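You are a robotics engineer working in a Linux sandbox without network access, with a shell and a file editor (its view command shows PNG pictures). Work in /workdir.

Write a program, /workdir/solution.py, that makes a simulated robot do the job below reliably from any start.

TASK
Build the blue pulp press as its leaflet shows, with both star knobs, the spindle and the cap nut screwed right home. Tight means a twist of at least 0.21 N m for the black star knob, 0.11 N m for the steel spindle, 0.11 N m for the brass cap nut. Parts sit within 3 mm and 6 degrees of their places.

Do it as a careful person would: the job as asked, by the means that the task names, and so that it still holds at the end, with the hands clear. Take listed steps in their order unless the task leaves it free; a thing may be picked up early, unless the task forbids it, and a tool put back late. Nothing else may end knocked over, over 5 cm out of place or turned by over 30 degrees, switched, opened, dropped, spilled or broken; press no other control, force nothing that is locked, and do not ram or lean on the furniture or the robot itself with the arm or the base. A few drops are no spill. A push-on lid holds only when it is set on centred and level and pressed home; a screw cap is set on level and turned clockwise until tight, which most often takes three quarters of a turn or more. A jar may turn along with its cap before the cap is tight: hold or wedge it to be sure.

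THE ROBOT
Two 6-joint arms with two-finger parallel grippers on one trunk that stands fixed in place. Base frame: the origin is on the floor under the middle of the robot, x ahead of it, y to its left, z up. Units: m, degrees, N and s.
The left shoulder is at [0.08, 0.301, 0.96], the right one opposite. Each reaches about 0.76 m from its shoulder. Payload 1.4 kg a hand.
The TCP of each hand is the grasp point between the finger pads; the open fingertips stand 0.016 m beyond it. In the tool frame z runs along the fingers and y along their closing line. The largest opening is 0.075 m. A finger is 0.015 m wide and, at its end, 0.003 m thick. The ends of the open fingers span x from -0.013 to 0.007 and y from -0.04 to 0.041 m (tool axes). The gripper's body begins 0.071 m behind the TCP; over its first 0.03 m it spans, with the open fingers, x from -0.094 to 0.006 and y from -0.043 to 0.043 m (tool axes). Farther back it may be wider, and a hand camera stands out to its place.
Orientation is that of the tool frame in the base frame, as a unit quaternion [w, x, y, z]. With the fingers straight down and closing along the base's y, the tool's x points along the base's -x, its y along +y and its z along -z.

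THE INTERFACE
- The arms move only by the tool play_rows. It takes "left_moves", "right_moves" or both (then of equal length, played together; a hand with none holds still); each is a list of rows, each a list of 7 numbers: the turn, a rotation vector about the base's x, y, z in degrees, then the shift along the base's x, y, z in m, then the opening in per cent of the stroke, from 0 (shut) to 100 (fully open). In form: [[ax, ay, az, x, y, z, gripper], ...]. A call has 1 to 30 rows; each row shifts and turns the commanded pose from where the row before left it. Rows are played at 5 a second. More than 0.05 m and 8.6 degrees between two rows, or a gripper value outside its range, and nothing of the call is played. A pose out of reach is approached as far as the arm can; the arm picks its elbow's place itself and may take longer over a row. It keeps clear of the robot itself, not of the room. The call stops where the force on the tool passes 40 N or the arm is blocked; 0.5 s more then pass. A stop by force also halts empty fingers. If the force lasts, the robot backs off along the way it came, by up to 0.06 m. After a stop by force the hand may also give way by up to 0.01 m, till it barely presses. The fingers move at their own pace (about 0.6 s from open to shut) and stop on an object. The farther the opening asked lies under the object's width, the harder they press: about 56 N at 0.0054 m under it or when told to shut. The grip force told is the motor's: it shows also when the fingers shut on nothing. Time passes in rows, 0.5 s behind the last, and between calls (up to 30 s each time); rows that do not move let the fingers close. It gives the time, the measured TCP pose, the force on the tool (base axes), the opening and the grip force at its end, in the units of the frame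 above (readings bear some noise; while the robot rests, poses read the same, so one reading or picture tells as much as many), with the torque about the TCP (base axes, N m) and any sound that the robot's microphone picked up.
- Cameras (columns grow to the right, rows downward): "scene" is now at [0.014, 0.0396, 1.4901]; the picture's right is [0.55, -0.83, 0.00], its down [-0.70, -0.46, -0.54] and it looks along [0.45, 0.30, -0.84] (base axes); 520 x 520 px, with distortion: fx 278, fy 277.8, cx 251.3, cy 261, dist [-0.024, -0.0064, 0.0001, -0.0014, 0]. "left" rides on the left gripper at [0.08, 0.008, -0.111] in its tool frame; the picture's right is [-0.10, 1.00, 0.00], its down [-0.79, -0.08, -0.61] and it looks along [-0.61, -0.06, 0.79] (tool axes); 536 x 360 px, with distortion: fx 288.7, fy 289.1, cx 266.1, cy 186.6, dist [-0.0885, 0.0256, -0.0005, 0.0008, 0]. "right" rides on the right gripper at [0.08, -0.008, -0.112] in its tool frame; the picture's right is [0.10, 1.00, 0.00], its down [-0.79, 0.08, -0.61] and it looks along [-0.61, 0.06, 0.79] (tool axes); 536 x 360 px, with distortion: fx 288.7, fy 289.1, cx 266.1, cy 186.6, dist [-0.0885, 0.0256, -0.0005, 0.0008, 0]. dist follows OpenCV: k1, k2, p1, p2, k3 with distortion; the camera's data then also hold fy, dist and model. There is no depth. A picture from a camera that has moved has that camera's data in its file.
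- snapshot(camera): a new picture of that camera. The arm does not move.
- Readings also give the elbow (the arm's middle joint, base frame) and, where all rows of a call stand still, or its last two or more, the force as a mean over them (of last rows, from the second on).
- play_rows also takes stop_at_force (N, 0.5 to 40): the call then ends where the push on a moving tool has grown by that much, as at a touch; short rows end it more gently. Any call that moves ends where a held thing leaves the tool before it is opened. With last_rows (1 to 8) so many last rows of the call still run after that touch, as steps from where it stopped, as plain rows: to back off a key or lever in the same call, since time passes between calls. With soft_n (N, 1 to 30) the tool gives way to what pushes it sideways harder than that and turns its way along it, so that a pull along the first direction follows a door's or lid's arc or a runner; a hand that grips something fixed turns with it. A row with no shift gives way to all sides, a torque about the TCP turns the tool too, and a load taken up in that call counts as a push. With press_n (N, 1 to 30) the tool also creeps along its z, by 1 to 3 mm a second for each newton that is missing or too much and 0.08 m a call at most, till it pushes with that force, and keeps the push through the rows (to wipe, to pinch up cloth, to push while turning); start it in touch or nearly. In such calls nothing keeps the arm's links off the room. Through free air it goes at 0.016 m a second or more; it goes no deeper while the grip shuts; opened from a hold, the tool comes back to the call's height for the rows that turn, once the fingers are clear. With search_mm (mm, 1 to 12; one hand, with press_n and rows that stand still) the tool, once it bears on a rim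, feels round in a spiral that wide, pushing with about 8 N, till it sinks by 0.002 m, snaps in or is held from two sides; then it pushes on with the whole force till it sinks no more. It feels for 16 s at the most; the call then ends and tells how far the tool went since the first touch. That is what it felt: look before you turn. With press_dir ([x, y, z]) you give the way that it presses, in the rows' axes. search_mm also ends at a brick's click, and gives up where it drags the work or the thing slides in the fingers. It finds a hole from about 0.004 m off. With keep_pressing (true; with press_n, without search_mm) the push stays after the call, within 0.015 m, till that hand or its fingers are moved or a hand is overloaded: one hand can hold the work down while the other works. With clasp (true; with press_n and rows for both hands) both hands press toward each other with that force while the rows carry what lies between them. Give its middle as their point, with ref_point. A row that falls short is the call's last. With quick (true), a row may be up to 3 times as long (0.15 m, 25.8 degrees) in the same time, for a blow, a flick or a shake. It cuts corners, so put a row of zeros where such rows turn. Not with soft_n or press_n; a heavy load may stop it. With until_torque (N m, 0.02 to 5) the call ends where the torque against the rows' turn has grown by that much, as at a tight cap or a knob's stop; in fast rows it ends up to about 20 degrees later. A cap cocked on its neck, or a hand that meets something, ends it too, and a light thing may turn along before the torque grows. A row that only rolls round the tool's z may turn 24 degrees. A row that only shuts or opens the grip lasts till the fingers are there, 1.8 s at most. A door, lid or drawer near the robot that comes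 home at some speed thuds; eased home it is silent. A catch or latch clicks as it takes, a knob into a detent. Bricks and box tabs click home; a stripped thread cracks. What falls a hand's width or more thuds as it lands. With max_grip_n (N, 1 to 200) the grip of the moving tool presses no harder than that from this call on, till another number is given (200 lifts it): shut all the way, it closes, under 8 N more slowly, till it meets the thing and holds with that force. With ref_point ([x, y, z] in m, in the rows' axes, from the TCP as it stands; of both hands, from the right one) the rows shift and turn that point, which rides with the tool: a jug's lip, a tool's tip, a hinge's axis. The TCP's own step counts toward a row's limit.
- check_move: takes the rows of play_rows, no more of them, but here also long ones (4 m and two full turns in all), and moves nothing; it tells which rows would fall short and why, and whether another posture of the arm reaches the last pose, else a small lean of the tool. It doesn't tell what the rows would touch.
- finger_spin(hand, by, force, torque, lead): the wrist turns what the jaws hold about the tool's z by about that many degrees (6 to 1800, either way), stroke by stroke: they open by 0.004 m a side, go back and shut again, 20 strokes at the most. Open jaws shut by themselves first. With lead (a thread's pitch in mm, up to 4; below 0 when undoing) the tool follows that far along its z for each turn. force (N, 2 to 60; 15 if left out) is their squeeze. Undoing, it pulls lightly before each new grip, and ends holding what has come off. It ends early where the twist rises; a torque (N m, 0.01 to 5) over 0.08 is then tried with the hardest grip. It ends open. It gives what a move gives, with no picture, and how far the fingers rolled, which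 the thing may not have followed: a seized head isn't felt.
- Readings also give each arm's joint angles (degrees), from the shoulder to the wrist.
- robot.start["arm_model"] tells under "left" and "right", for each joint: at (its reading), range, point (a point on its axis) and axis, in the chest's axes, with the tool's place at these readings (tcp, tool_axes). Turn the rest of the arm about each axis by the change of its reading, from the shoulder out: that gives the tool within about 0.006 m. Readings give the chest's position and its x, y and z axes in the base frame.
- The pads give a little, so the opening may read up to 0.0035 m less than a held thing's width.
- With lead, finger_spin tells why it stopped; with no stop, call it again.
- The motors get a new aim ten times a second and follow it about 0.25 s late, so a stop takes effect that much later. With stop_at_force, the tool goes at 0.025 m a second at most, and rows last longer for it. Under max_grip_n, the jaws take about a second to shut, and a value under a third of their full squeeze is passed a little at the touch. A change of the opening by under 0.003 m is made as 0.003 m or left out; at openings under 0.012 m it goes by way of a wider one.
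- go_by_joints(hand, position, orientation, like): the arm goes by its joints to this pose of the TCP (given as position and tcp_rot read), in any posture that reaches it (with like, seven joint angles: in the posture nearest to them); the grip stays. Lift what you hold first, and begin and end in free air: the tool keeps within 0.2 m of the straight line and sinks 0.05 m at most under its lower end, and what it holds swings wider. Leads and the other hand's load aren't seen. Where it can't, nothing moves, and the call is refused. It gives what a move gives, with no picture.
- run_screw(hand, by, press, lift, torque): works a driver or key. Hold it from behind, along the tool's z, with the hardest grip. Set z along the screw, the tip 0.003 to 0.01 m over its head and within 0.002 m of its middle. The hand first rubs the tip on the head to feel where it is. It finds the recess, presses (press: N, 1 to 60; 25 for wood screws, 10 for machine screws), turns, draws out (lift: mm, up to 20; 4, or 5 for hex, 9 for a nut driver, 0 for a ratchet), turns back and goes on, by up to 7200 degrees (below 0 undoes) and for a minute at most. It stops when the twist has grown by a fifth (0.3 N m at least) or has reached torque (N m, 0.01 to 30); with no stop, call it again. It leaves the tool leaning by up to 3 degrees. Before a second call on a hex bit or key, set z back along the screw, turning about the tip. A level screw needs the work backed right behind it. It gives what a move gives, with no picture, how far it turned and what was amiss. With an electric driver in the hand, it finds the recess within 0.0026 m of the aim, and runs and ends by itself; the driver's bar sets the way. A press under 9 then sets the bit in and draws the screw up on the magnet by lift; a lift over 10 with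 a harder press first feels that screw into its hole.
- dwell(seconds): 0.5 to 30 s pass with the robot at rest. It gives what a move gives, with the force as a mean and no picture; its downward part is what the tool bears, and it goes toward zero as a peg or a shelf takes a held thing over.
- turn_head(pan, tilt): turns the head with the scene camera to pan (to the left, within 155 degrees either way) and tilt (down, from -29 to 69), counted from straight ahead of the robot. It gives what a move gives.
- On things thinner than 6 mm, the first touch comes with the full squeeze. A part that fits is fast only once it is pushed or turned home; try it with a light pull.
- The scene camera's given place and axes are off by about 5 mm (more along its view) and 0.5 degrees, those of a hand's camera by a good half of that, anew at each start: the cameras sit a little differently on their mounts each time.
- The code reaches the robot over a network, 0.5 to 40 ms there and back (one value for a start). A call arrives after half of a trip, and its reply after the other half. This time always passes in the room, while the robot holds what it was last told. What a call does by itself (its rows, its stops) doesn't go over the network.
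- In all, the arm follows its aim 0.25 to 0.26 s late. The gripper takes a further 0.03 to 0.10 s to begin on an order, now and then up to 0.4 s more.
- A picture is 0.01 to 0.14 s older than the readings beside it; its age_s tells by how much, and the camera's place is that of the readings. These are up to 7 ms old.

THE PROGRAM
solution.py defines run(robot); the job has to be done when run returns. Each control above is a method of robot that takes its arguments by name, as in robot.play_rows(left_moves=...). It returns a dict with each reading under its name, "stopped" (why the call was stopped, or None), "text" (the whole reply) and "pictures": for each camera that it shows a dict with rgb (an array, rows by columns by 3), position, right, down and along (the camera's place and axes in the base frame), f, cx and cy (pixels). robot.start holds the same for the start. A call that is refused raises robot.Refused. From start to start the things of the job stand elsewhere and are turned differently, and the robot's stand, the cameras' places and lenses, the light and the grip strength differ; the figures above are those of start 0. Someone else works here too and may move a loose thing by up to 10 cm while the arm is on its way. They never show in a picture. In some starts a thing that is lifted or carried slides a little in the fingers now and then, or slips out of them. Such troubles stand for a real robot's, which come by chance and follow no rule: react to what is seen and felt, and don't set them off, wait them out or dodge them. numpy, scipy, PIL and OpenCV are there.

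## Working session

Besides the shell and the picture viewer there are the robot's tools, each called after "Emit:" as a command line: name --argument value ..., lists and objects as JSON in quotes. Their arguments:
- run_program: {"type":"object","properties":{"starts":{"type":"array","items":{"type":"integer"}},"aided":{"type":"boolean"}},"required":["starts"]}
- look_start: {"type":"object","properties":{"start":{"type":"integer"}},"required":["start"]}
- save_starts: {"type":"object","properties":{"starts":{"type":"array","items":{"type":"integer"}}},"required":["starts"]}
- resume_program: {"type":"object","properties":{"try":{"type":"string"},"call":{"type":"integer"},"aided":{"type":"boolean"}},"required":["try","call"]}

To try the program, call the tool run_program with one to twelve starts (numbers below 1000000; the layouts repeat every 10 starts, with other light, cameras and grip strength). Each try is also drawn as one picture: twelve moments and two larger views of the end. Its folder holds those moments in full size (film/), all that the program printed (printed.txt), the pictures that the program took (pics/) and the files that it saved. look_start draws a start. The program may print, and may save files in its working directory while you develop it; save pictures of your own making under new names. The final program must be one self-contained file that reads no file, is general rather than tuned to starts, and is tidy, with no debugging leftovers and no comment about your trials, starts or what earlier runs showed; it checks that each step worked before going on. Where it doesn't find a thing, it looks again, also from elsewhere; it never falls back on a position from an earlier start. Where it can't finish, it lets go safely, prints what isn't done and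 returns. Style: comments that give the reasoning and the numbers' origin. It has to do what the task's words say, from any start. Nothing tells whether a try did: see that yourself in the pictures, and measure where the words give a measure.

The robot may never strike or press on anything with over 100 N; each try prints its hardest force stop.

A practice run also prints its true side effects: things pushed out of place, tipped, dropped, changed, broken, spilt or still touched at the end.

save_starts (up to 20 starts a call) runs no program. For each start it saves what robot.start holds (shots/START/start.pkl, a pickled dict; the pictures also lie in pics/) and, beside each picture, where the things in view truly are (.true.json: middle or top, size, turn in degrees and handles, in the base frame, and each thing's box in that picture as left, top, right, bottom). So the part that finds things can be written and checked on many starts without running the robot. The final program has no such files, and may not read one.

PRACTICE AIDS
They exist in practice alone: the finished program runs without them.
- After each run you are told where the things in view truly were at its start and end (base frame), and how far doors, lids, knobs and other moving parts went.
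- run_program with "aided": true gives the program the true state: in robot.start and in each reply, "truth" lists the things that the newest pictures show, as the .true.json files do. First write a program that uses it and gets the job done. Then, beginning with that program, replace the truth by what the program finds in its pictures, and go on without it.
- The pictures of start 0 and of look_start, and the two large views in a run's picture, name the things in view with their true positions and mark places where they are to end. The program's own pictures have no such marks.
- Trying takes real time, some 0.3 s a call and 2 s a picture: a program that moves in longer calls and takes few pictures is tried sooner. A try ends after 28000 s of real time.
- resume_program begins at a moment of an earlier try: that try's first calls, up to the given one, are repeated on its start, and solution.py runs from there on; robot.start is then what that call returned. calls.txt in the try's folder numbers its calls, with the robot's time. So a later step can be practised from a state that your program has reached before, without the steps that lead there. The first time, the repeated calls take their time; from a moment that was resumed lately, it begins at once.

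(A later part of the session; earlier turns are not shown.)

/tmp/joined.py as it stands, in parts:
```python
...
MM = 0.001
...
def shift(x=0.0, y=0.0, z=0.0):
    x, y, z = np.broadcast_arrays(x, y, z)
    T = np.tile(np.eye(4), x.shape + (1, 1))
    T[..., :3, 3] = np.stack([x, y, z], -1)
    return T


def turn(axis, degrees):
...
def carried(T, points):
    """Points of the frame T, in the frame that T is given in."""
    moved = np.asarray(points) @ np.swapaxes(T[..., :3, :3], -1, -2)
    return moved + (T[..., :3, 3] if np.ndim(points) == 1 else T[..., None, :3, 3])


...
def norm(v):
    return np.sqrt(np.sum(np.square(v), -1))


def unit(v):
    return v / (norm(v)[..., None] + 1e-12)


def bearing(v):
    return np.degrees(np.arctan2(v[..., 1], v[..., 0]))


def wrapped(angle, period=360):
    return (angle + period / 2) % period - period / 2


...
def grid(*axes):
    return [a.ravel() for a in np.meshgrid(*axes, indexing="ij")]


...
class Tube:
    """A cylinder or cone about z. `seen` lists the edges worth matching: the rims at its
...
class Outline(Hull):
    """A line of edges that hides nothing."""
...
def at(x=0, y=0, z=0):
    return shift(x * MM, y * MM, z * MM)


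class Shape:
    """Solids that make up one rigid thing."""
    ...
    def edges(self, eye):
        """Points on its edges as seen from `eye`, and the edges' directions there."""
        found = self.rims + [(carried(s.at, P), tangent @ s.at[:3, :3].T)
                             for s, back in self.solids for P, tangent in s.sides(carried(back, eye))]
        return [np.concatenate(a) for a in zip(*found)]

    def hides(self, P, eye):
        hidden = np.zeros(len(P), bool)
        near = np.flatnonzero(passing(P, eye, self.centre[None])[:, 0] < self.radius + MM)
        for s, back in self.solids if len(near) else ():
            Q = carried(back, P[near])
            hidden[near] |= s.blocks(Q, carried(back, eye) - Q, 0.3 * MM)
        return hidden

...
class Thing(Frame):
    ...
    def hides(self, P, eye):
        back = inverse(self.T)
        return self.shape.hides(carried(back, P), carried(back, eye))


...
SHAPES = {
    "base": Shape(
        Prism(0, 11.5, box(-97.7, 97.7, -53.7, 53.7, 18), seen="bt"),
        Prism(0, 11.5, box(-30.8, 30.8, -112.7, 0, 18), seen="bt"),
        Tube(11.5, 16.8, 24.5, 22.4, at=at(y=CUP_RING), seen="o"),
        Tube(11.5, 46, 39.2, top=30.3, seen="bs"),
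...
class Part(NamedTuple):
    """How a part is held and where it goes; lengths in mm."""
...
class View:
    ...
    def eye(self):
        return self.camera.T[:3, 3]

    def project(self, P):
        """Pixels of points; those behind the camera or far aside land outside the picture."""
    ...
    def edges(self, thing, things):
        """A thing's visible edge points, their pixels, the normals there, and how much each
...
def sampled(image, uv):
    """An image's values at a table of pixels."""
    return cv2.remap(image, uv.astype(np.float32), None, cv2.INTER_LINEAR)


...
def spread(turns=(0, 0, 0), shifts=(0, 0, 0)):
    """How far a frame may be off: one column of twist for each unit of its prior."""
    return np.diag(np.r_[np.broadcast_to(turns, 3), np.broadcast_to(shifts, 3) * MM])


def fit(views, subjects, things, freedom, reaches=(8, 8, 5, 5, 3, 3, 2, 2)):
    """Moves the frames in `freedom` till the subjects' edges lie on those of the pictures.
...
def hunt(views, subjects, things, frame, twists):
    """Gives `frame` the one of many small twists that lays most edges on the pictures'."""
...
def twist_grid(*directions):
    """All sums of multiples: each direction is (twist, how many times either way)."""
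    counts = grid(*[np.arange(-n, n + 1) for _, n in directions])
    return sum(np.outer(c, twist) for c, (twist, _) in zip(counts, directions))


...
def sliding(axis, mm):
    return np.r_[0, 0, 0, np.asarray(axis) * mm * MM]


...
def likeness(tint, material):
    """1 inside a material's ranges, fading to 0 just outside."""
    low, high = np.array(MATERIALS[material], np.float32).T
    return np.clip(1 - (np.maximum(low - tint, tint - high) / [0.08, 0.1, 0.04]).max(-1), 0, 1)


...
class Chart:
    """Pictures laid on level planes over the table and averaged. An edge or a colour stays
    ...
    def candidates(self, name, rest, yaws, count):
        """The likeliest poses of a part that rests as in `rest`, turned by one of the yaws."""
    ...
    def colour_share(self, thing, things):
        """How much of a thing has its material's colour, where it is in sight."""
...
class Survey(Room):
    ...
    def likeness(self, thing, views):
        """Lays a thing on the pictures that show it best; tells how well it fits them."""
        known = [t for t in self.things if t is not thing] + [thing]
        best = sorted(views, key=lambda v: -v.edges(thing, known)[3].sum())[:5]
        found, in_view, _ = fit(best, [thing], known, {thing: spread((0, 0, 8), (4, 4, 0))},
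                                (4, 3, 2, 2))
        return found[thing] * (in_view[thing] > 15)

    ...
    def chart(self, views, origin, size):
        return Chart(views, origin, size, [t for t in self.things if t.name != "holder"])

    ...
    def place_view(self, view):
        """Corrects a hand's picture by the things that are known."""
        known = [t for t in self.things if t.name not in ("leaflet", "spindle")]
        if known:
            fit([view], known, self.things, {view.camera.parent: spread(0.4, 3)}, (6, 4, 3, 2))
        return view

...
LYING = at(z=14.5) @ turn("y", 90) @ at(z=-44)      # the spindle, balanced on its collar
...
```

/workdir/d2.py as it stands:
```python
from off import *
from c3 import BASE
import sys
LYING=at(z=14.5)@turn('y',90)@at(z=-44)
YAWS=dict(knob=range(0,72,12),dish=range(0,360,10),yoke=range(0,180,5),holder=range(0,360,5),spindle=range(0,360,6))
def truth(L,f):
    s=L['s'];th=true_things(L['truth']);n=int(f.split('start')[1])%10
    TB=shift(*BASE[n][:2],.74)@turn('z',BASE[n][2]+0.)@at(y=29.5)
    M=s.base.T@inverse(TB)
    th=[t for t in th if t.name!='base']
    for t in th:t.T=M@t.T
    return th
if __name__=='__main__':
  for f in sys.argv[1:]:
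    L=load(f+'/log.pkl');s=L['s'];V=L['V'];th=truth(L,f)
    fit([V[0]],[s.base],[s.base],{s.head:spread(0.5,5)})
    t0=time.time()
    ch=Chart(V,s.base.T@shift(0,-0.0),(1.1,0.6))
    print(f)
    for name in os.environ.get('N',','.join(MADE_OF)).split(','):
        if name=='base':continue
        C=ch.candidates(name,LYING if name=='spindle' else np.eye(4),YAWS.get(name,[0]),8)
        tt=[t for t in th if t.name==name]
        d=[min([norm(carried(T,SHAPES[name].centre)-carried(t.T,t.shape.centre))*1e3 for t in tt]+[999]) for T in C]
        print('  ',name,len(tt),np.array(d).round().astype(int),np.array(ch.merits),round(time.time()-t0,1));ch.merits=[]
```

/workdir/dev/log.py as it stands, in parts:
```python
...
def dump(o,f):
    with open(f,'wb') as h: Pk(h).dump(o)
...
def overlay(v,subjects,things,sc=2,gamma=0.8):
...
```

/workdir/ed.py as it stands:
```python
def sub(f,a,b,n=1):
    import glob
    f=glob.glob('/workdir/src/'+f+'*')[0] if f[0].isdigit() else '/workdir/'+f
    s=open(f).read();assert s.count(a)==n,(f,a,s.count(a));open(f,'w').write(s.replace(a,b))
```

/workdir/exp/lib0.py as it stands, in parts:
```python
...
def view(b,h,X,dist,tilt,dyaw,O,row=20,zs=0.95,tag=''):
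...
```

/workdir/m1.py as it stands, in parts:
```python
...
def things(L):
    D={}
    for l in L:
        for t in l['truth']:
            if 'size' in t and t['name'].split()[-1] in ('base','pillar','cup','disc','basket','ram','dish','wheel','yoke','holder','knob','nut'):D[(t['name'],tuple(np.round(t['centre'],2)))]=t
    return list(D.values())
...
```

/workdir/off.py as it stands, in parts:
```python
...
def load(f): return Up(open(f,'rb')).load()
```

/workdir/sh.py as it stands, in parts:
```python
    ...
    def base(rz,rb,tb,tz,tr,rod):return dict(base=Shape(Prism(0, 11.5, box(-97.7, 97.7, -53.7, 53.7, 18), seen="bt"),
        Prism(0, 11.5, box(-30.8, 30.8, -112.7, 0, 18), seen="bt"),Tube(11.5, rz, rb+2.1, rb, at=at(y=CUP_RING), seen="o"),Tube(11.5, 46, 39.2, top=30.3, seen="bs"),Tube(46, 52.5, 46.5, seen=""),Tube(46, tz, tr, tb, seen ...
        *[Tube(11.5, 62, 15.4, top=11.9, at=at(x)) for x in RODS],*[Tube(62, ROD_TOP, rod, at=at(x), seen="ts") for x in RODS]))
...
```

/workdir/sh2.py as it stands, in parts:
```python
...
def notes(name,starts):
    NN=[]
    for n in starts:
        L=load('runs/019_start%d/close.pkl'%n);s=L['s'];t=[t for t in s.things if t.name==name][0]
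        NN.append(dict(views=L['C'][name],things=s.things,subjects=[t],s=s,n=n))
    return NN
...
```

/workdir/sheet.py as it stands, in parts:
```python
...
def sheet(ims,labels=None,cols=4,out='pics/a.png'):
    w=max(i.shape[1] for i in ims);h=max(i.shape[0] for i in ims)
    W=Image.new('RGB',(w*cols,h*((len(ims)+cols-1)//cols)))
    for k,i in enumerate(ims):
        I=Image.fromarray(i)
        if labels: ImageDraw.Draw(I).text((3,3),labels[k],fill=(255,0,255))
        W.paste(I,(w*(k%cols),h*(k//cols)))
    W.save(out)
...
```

View /workdir/pics/a.png

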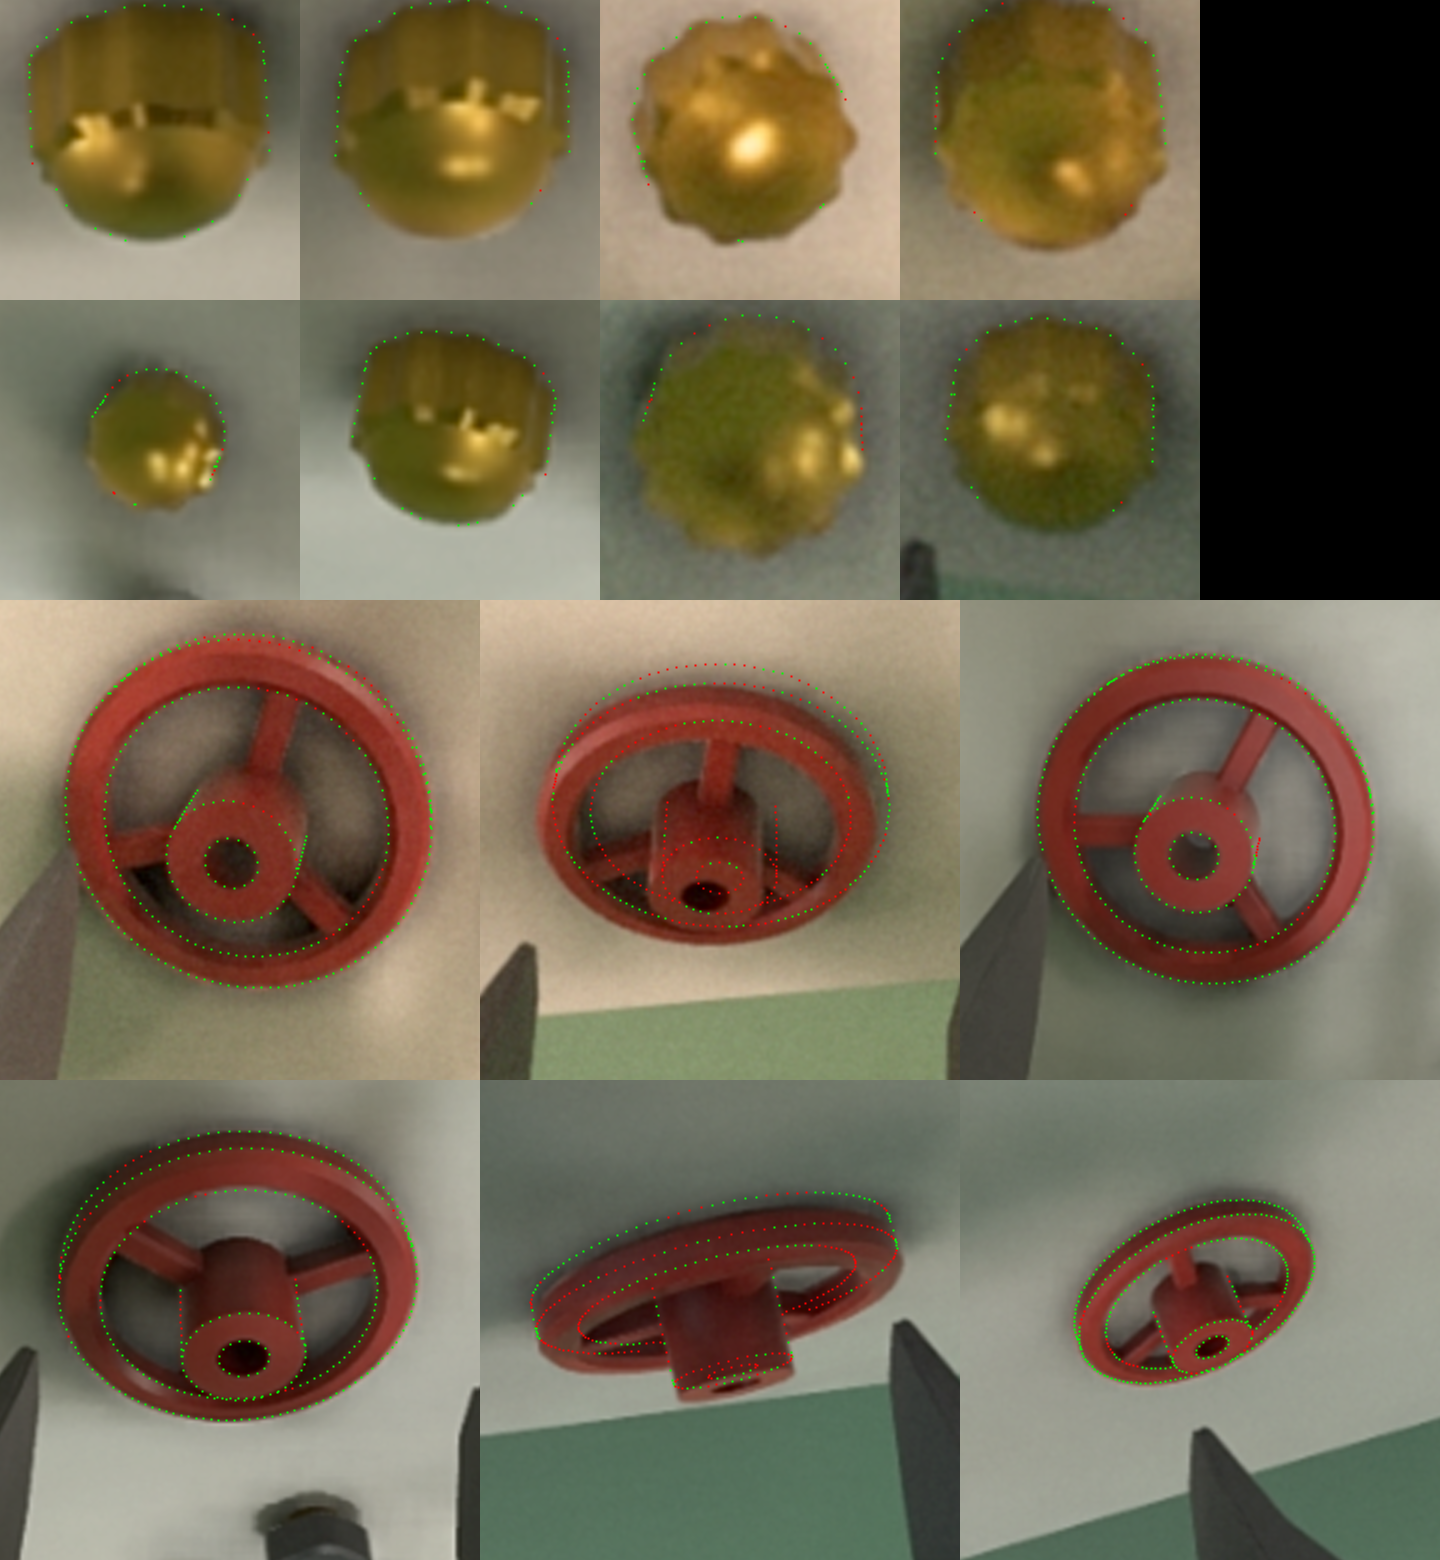

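```bash
cd /workdir && cat > s4.py <<'EOF'
from sh2 import *
def tensor(v):
    gx,gy=v.slope
    xx,yy,xy=(cv2.GaussianBlur((a*b).sum(2),(0,0),1.0) for a,b in((gx,gx),(gy,gy),(gx,gy)))
    return np.dstack([xx-yy,2*xy,xx+yy])/2
W=float(os.environ.get('W',.5));EP=float(os.environ.get('EP',.04))
PR=np.array([(z,y,0,1) for z in range(4,34,6) for y in(-2.5,2.5)]+[(z,y,1,0) for z in range(4,34,9) for y in(-6,6)]+[(44,y,1,-.5) for y in(-13,-7,0,7,13)]+[(z,y,0,1) for z in(36,52) for y in(-10,10)]+[(z,y,1,-1) for z in(59,64,69) for y in(-4,0,4)]+[(81,y,1,0) for y in(-3,3)]+[(86,0,0,1),(0,0,0,1)]
  +[(z,y,-W,-W) for z in(6,16,26,62,70,80) for y in(-12,12)]+[(z,y,-W,-W) for z,y in((-7,0),(-6,0),(93,0),(92,0),(44,20),(44,-20))],float)
def merit(v,op,T):
    if not hasattr(v,'tx'):v.tx=tensor(v)
    P=carried(T,np.c_[0*PR[:,:2],PR[:,0]*MM]);ax=T[:,None,:3,2]
    side=unit(np.cross(ax,P-v.eye));uv=v.project(P+side*PR[:,1:2]*MM)
    e=v.project(carried(T,[[0,0,0],[0,0,.086]]));d=e[:,1]-e[:,0];a=np.radians(2*bearing(d))[:,None]
    t=sampled(v.tx,uv);w=sampled(op,uv)
    o=t[...,0]*np.cos(a)+t[...,1]*np.sin(a);L,R=t[...,2]-o,t[...,2]+o;val=L/(L+EP**2)*PR[:,2]+R/(R+EP**2)*PR[:,3]
    return (val*w).mean(1)
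def search(s,v,c):
    ch=Chart([v],shift(*c),(.1,.1),[]);op=ch.open[0]
    x,y=grid(*[np.arange(-30,31,2.)]*2);best=[]
    for w in range(0,360,6):
        TT=shift(c[0]+x*MM,c[1]+y*MM,s.table)@turn('z',w+0.)@LYING;m=merit(v,op,TT);best.append((m.max(),w,TT[m.argmax()]))
    m,w,T=max(best,key=lambda b:b[0]);fl=max(b[0] for b in best if abs(wrapped(b[1]-w))>30)
    return m,fl,T
if __name__=='__main__':
  ims=[];out={}
  for N in notes('spindle',range(20,30)):
    s=N['s'];t=N['subjects'][0];c=carried(t.T,t.shape.centre);c[2]=s.table;o=[];out[N['n']]=[]
    for v in N['views']:
        m,fl,t.T=search(s,v,c);f=fit([v],[t],N['things'],{t:spread((0,0,3),(2,2,0))},(4,3,2,2))[0][t]
        o.append('%.2f/%.2f yaw %d found %.2f'%(m,fl,bearing(t.T[:3,2]),f));ims.append(overlay(v,[t],N['things'],2,.9,(carried(t.T,t.shape.centre),70)));out[N['n']].append(t.T)
    print(N['n'],o,(carried(out[N['n']][0],[0,0,.044])-carried(out[N['n']][1],[0,0,.044]))*1e3)
  sheet(ims,None,5);pickle.dump(out,open('sp.pkl','wb'))
EOF
time python3 s4.py
```

```text
20 ['0.45/0.35 yaw -96 found 0.30', '0.37/0.25 yaw -87 found 0.28'] [-3.9  -8.21  0.  ]
21 ['0.33/0.25 yaw -122 found 0.26', '0.31/0.29 yaw -124 found 0.25'] [-0.84 -3.79  0.  ]
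22 ['0.33/0.30 yaw -81 found 0.24', '0.37/0.33 yaw 58 found 0.44'] [ 35.17 -14.49   0.  ]
23 ['0.38/0.32 yaw -58 found 0.49', '0.36/0.32 yaw -101 found 0.15'] [30.13 -9.64  0.  ]
24 ['0.34/0.27 yaw -94 found 0.34', '0.51/0.30 yaw -94 found 0.46'] [-0.11  5.47  0.  ]
25 ['0.46/0.30 yaw 93 found 0.38', '0.37/0.27 yaw 96 found 0.21'] [-0.27 -7.02  0.  ]
26 ['0.44/0.33 yaw 81 found 0.58', '0.38/0.28 yaw 82 found 0.36'] [-2.34 -7.86  0.  ]
27 ['0.31/0.28 yaw -101 found 0.22', '0.37/0.30 yaw 74 found 0.44'] [  2.05 -24.99   0.  ]
28 ['0.30/0.28 yaw 179 found 0.25', '0.29/0.28 yaw 157 found 0.23'] [-47.88   4.51   0.  ]
29 ['0.37/0.31 yaw -14 found 0.52', '0.40/0.34 yaw -13 found 0.41'] [-1.27  0.22  0.  ]
real	0m14.292s
user	0m15.500s
sys	0m0.378s
```

View /workdir/pics/a.png

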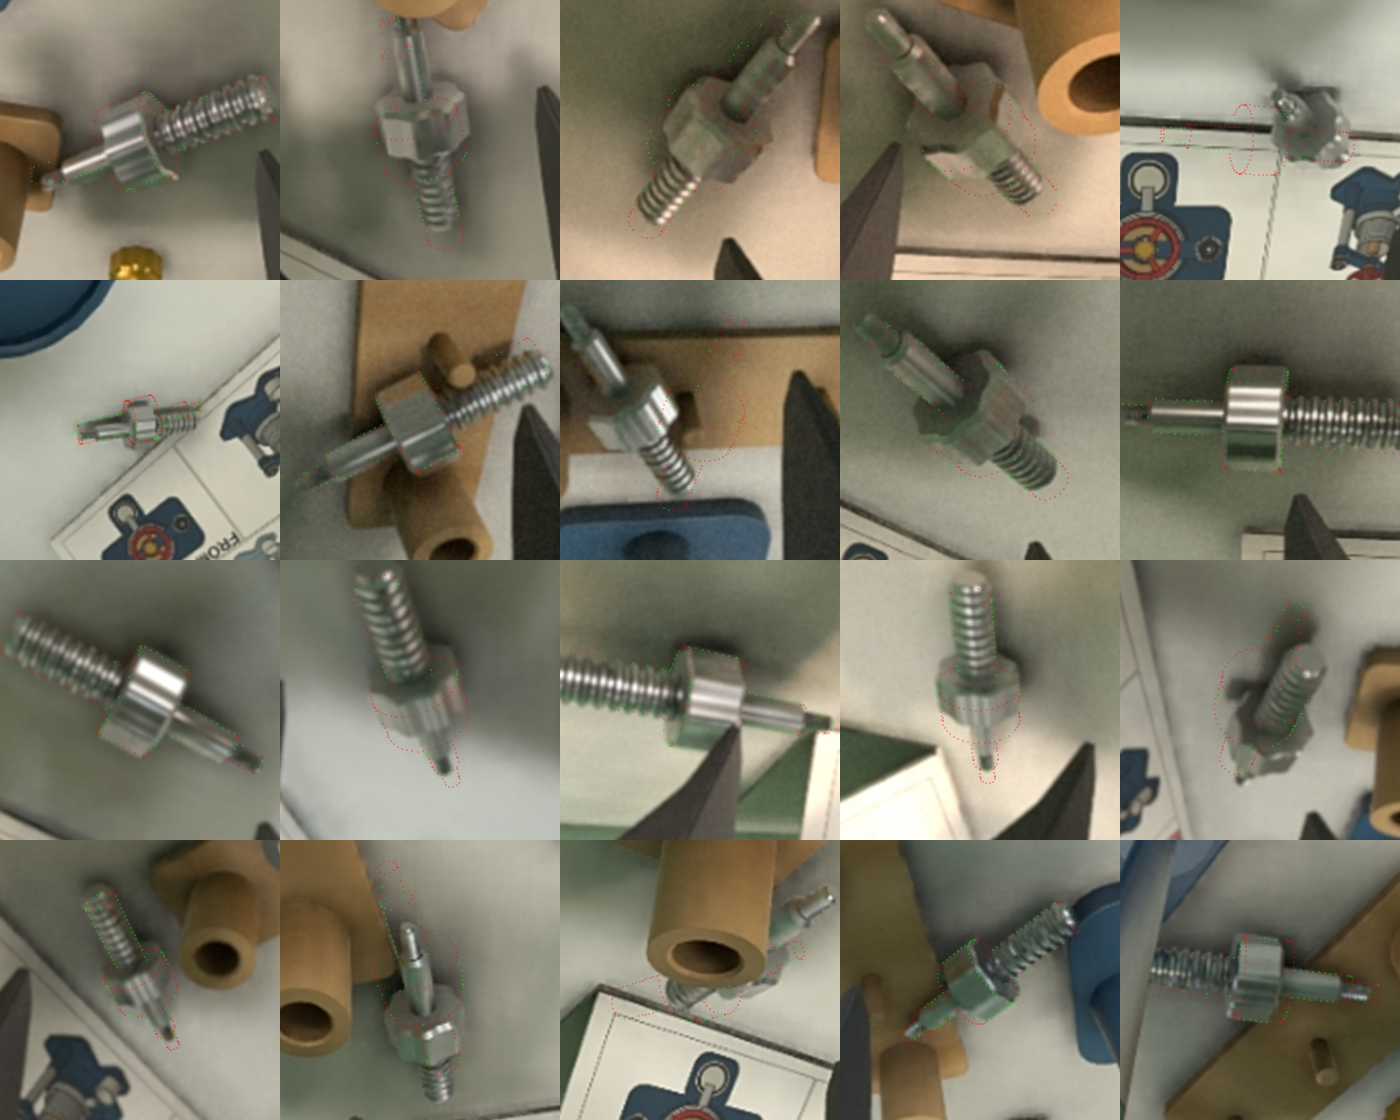

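```bash
cd /workdir && cat > s5.py <<'EOF'
from sh2 import *
SP=pickle.load(open('sp.pkl','rb'));ims=[]
for n,i in((24,1),(25,0),(26,0),(29,1),(20,0),(29,0)):
    N=notes('spindle',[n])[0];v=N['views'][i];T=SP[n][i];ax=T[:3,2];c=carried(T,[0,0,.044]);side=unit(np.cross(ax,c-v.eye))
    z,y=np.meshgrid(np.arange(-8,94,1/7),np.arange(-19,19,1/7));P=T[:3,3]+z[...,None]*MM*ax+y[...,None]*MM*side
    im=cv2.remap(v.rgb,v.project(P).astype(np.float32),None,cv2.INTER_CUBIC)
    for k in range(0,91,2):im[:4 if k%10 else 12,(k+8)*7]=(255,0,255);im[-(4 if k%10 else 12):,(k+8)*7]=(255,0,255)
    for k in range(-15,16,5):im[(k+19)*7,::14]=(255,0,255)
    ims.append(im);print(n,np.degrees(np.arccos(abs(unit(c-v.eye)@ax))).round())
sheet(ims,None,2)
EOF
python3 s5.py
```

```text
24 86.0
25 84.0
26 75.0
29 82.0
20 70.0
29 66.0
```

View /workdir/pics/a.png

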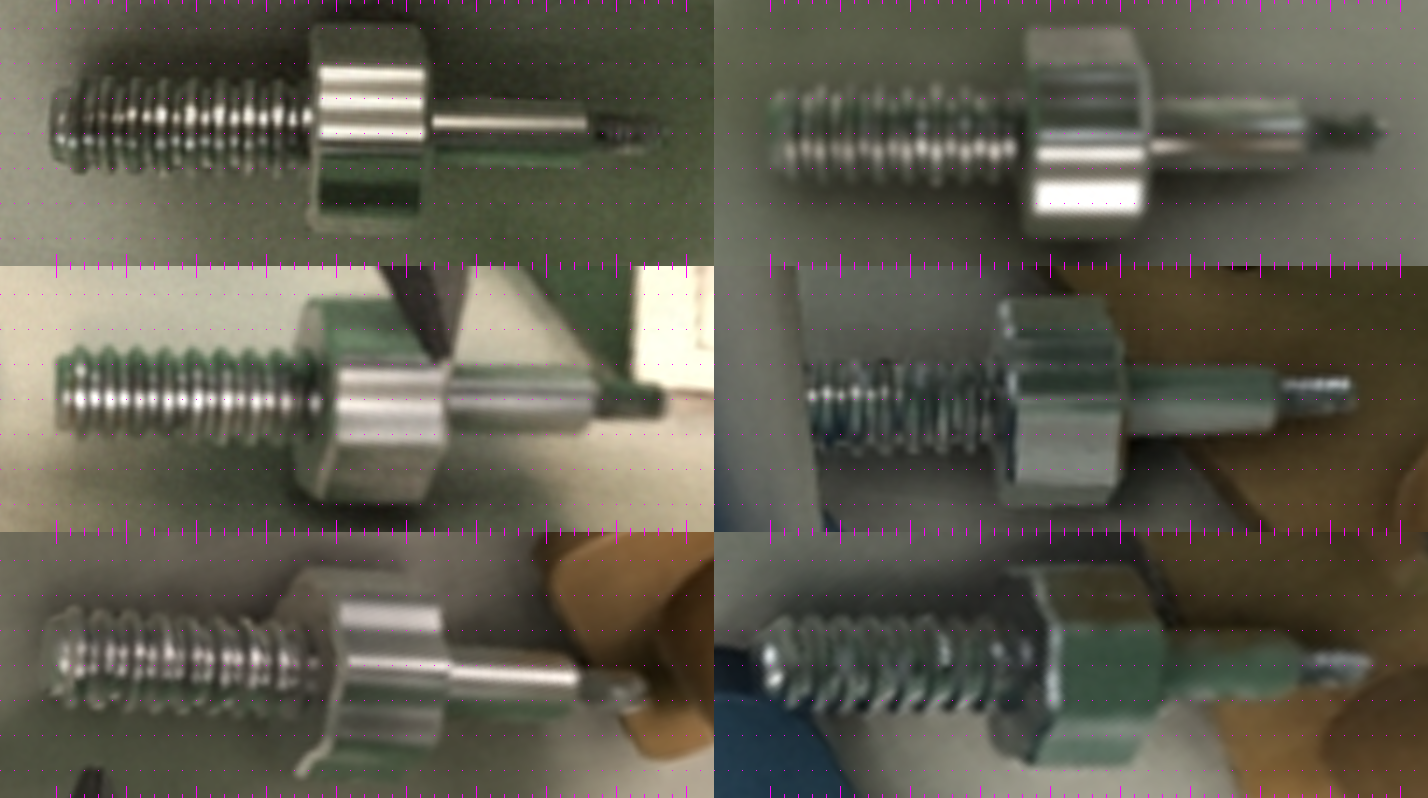

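```bash
cd /workdir && grep -h "^.*set #" runs/016_start17/dev.txt | cut -c1-200 | head -9; cat > e.py <<'EOF'
from ed import sub
sub('20','''        Tube(0, 36, 6.7, seen="bs"), Tube(36, 52, 14.5, seen="bts"), Tube(52, 75.5, 5, seen="ts"),
        Tube(75.5, 86, 3, seen="ts")),
    "wheel": Shape(Tube(0, 8, 40, 31), Tube(0, 24, 13, 5.4, seen="tos")),
    "nut": Shape(Tube(0, 10, 12), Tube(10, 15, 11, top=9, seen="s"),
                 Tube(15, 19.5, 9, top=4, seen="s")),
''','''        Tube(0, 2, 4.8, top=6.4, seen="b"), Tube(2, 37, 6.5, seen="s"), Tube(37, 53, 14.2),
        Tube(53, 76, 4.9, seen="ts"), Tube(76, 86, 2.9, seen="ts")),
    "wheel": Shape(Tube(0.5, 7.5, 40, 31), Tube(0, 23.7, 13.1, 5.4, seen="tos")),
    "nut": Shape(Tube(0, 12, 12.5), Tube(12, 15.8, 11.1, top=9, seen="s"),
                 Tube(15.8, 19.6, 9, top=3, seen="s")),
''')
sub('20','''"spindle": Part(46, 29, 30, 0.8, "yoke", [at(z=-14)], 36, 1, thread=20, pitch=3, tight=0.11),
    "wheel": Part(21, 26, 30, 0.4, "spindle", [at(z=52)], 34, 1),
    "nut": Part(14, 24, 20, 0.3, "spindle", [at(z=76)], 10, 1, thread=6''','''"spindle": Part(47, 29, 30, 0.8, "yoke", [at(z=-15)], 37, 1, thread=28, pitch=4, tight=0.11),
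    "wheel": Part(21, 26, 30, 0.4, "spindle", [at(z=53)], 33, 1),
    "nut": Part(14, 25, 20, 0.3, "spindle", [at(z=77)], 9, 1, thread=6''')
sub('70','turn("y", 90) @ at(z=-44)','turn("y", 90) @ at(z=-45)')
sub('75','at(16, z=44)','at(16, z=45)')
sub('70','''        if known:
            fit([view], known, self.things, {view.camera.parent: spread(0.4, 3)}, (6, 4, 3, 2))
''','''        if known:
            hand, (right, down, _) = view.camera.parent, view.camera.T[:3, :3].T
            hunt([view], known, self.things, hand, twist_grid((sliding(right, 1.2), 5), (sliding(down, 1.2), 5)))
            fit([view], known, self.things, {hand: spread(0.4, 3)}, (6, 4, 3, 2))
''')
EOF
python3 e.py; cat > s6.py <<'EOF'
from sh2 import *
from s4 import tensor
E=lambda k,d:float(os.environ.get(k,d))
def lines(r,z0,z1,n): return [Outline([(r,0,z0),(r,0,z1)],turn('z',a+0.)) for a in range(0,360,360//n)]
BODY=[s for s,_ in SHAPES['spindle'].solids]
MARKS=Shape(*BODY,*[Tube(z,z+1,6.6,seen='b') for z in range(4,36,4)],*lines(14.3,38,52,10),*lines(5,55,75,6))
HALO=Shape(Tube(-4,33,10.5),Tube(33,57,18.5),Tube(57,90,8.5))
def scores(v,things,T,moves):
    if not hasattr(v,'tx'):v.tx=tensor(v)
    t=Thing('m',MARKS,T);P,uv,n,sh=v.edges(t,things+[t])
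    if len(P)<10:return np.zeros(len(moves))
    k=1+len(P)//200;P,n,sh=P[::k],n[::k],sh[::k]*k
    x=sampled(v.tx,v.project(P+moves[:,None]));a=np.radians(2*bearing(n))
    o=x[...,0]*np.cos(a)+x[...,1]*np.sin(a)
    m=(o/(x[...,2]+E('EP',.03)**2)-E('B',.1))@sh
    H,_,_,hs=v.edges(Thing('h',HALO,T),things)
    keep=~Thing('h',HALO,T).hides(H+(H-v.eye)*.5,v.eye);H,hs=H[keep][::3],hs[keep][::3]*3
    if len(H):
        x=sampled(v.tx,v.project(H+moves[:,None]))[...,2];m=m-E('W',1)*(x/(x+E('EH',.04)**2)-.2)@hs
    return m
def search(s,V,things,c):
    x,y,z=grid(*[np.arange(-24,25,2.)]*2,[0,7.5]);mv=np.c_[x,y,z]*MM
    TT=shift(*c)@turn('z',np.arange(0,360,6.))@LYING
    return TT,mv,np.array([[scores(v,things,T,mv) for T in TT] for v in V])
def best(TT,mv,M):
    i,j=np.unravel_index(M.argmax(),M.shape);far=(np.abs(wrapped(6*(np.arange(60)-i)))>25)[:,None]|(norm(mv[:,:2]-mv[j,:2])>.015)
    return M.max(),M[far].max(),shift(*mv[j])@TT[i],6*i,mv[j]*1e3
if __name__=='__main__':
  ims=[];out={}
  for N in notes('spindle',range(20,30)):
    s=N['s'];t=N['subjects'][0];c=carried(t.T,t.shape.centre);c[2]=s.table;o=[];s.things.remove(t)
    for v in N['views']:s.place_view(v)
    TT,mv,M=search(s,N['views'],s.things,c)
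    for m in (M[0],M[1],M.sum(0)):
        a,b,T,w,d=best(TT,mv,m);o.append('%d/%d y%d %s'%(a,b,w,d.astype(int)))
    t.T=T;s.things.append(t);f=fit(N['views'],[t],s.things,{t:spread((0,0,3),(2,2,1))},(4,3,2,2))[0][t];out[N['n']]=t.T
    for v in N['views']:ims.append(overlay(v,[t],s.things,2,.9,(carried(t.T,t.shape.centre),70)))
    print(N['n'],' | '.join(o),round(f,2))
  sheet(ims,None,5);pickle.dump(out,open('sp2.pkl','wb'))
EOF
time python3 s6.py
```

```text
[110] set #8 0.80 [ 0.   0.   0.7 -1.   0.   0.6] 0.43 0.0300 0.77 128.00 0
[145] set #14 0.82 [ 0.   0.  -4.2 -0.1 -0.7 -0.8] 0.49 0.0300 0.80 -94.00 0
[183] set #21 0.87 [ 0.   0.  59.8 -1.5  0.6  0.9] 0.51 0.0300 0.80 -60.00 0
[252] set #31 0.71 [ 0.   0.  23.7  0.  -0.6  0.1] 0.51 0.0290 0.83 -148.00 0
[289] set #37 0.66 [  0.    0.  -60.2  -1.3  -0.4   0.7] 0.51 0.0280 0.84 40.00 0
[333] set #44 0.87 [ 0.   0.  -0.   0.4  0.6  0.1] 0.51 0.10 0.84 39.00 0 0.60 0.0520 0.78 -100.00 0
[422] set #54 0.72 [ 0.   0.  29.4  0.3 -0.1  0. ] 0.51 0.10 0.84 39.00 0 0.51 -0.0450 0.84 -72.00 0
[501] set #63 0.79 [ 0.   0.  -0.5  0.7 -0.5  0.4] 0.51 0.0290 0.89 -90.00 0
20 34/10 y270 [-2  2  0] | 73/16 y270 [0 0 0] | 99/3 y270 [0 0 0] 0.49
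21 67/26 y234 [2 0 0] | 52/43 y234 [-10 -10   7] | 111/29 y234 [2 0 0] 0.57
22 14/14 y72 [-24 -12   7] | 11/9 y228 [-6  0  7] | 15/0 y228 [ 0 -2  0] 0.57
23 25/0 y300 [ 0 -2  7] | 41/1 y294 [0 4 0] | 55/-6 y300 [ 0 -2  7] 0.5
24 86/49 y264 [ 0 -4  0] | 70/47 y264 [ 0 -2  0] | 155/18 y264 [ 0 -2  0] 0.45
25 62/37 y96 [2 0 0] | 78/34 y96 [2 0 0] | 140/55 y96 [2 0 0] 0.47
26 57/25 y84 [14 -2  0] | 64/21 y84 [18 -2  0] | 103/0 y84 [18 -2  0] 0.64
27 69/45 y78 [2 2 0] | 27/17 y72 [2 0 0] | 92/55 y78 [2 2 0] 0.67
28 25/11 y174 [2 0 0] | 26/23 y174 [2 0 0] | 51/16 y174 [2 0 0] 0.53
29 25/0 y348 [-4 -6  7] | 49/7 y348 [0 0 0] | 69/-19 y348 [0 0 0] 0.59
real	0m50.948s
user	0m46.870s
sys	0m4.951s
```

```bash
cd /workdir && cat > s7.py <<'EOF'
from s6 import *
from d2 import truth
SP=pickle.load(open('sp2.pkl','rb'))
for n in range(20,30):
    f='runs/019_start%d'%n;L=load(f+'/log.pkl');s=L['s'];V=L['V'];th=truth(L,f)
    off=[(t.name,round(d)) for t in th for d in[min([norm(carried(u.T,u.shape.centre)-carried(t.T,t.shape.centre))*1e3 for u in s.things if u.name==t.name]+[999])] if d>5 and t.name not in('leaflet','spindle')]
    s.things=[t for t in s.things if t.name!='spindle'];c=carried(SP[n],[0,0,.045])
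    C=s.chart(V,s.base.T,(.9,.48)).candidates('spindle',LYING,range(0,180,6),6)
    print(n,[int(norm((carried(T,[0,0,.045])-c)[:2])*1e3) for T in C],off,' '.join(l.split()[-2][:3]+l.split()[-1][1:] for l in open(f+'/dev.txt') if 'found' in l),flush=True)
for N in notes('nut',range(20,26)):
    s=N['s'];t=N['subjects'][0];c=t.T[:3,3]+[.03,0,0];TT,mv,M=search(s,N['views'],s.things,c);print('false',M.max((1,2)).round(),M.sum(0).max().round())
EOF
time python3 s7.py
```

```text
20 [570, 577, 584, 532, 10, 34] [] yok.78 hol.80 ram.84 whe.65 kno.73 kno.62 nut.81 dis.64 bas.65 dis.94 cup.56 pil.75 pil.72 spi.24
21 [34, 6, 630, 655, 510, 531] [('pillar', 7)] yok.81 hol.88 ram.82 whe.81 kno.71 kno.52 nut.86 dis.62 bas.72 dis.95 cup.80 pil.76 pil.69 spi.52
22 [12, 33, 586, 458, 553, 431] [] yok.81 hol.96 ram.73 whe.82 kno.69 kno.67 nut.81 dis.64 bas.61 dis.91 cup.52 pil.84 pil.74 spi.25
23 [32, 642, 640, 7, 609, 224] [] yok.76 hol.80 ram.87 whe.60 kno.68 kno.63 nut.81 dis.70 bas.69 dis.85 cup.80 pil.78 pil.67 spi.42
24 [7, 19, 693, 17, 585, 37] [('cup', 10), ('dish', 9), ('disc', 10), ('basket', 11), ('ram', 11), ('pillar', 10), ('pillar', 11), ('yoke', 11), ('wheel', 10), ('knob', 10), ('knob', 10), ('nut', 12), ('holder', 10)] yok.86 hol.85 ram.80 whe.68 kno.72 kno.64 nut.74 dis.70 bas.59 dis.94 cup.63 pil.74 pil.72 spi.40
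25 [10, 33, 669, 702, 724, 679] [] yok.77 hol.74 ram.82 whe.61 kno.59 kno.58 nut.73 dis.56 bas.67 dis.82 cup.59 pil.72 pil.59 spi.36
26 [22, 632, 40, 93, 27, 388] [('pillar', 407)] yok.56 hol.85 ram.75 whe.62 kno.68 kno.67 nut.68 dis.67 bas.53 dis.92 cup.77 pil.66 pil.16 spi.36
27 [166, 7, 27, 39, 627, 190] [('pillar', 214)] yok.73 hol.85 ram.76 whe.73 kno.66 kno.65 nut.83 dis.66 bas.64 dis.88 cup.72 pil.77 pil.19 spi.28
28 [21, 4, 622, 641, 335, 29] [] yok.83 hol.90 ram.75 whe.76 kno.74 kno.69 nut.84 dis.63 bas.71 dis.92 cup.83 pil.83 pil.68 spi.34
29 [4, 580, 29, 558, 622, 615] [] yok.66 hol.68 ram.73 whe.60 kno.68 kno.50 nut.68 dis.68 bas.70 dis.81 cup.87 pil.62 pil.62 spi.54
false [25.  9.] 23.0
false [12.  7.] -7.0
false [10. 21.] 13.0
false [1. 5.] -9.0
false [18.  5.] 4.0
false [10. 24.] 17.0
real	0m51.753s
user	0m57.664s
sys	0m1.043s
```

```bash
cd /workdir && cat > s8.py <<'EOF'
from d2 import *
ims=[]
for n in (26,27):
    f='runs/019_start%d'%n;L=load(f+'/log.pkl');s=L['s'];V=L['V'];th=truth(L,f)
    P=[t for t in s.things if t.name=='pillar'];s.things=[t for t in s.things if t.name!='spindle' and t is not P[1]]
    t=max([t for t in th if t.name=='pillar'],key=lambda t:norm(t.T[:3,3]-P[0].T[:3,3]));t.local[2,3]=s.table
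    ch=s.chart(V,s.base.T,(.9,.48));C=ch.candidates('pillar',np.eye(4),[0],10)
    print(n,[int(norm(T[:2,3]-t.T[:2,3])*1e3) for T in C],'true likeness',s.likeness(t,V),ch.colour_share(t,s.things))
    for v in sorted(V,key=lambda v:-v.edges(t,s.things+[t])[3].sum())[:6]: ims.append(overlay(v,[t],s.things+[t],2,.9,(carried(t.T,t.shape.centre),55)))
sheet(ims,None,6)
EOF
python3 s8.py
```

```text
26 [531, 487, 223, 334, 378, 260, 438, 429, 428, 74] true likeness 0.7002309486600841 0.9978540772532188
27 [270, 194, 213, 308, 192, 404, 354, 463, 391, 395] true likeness 0.5444105849247756 0.9676140355937431
```

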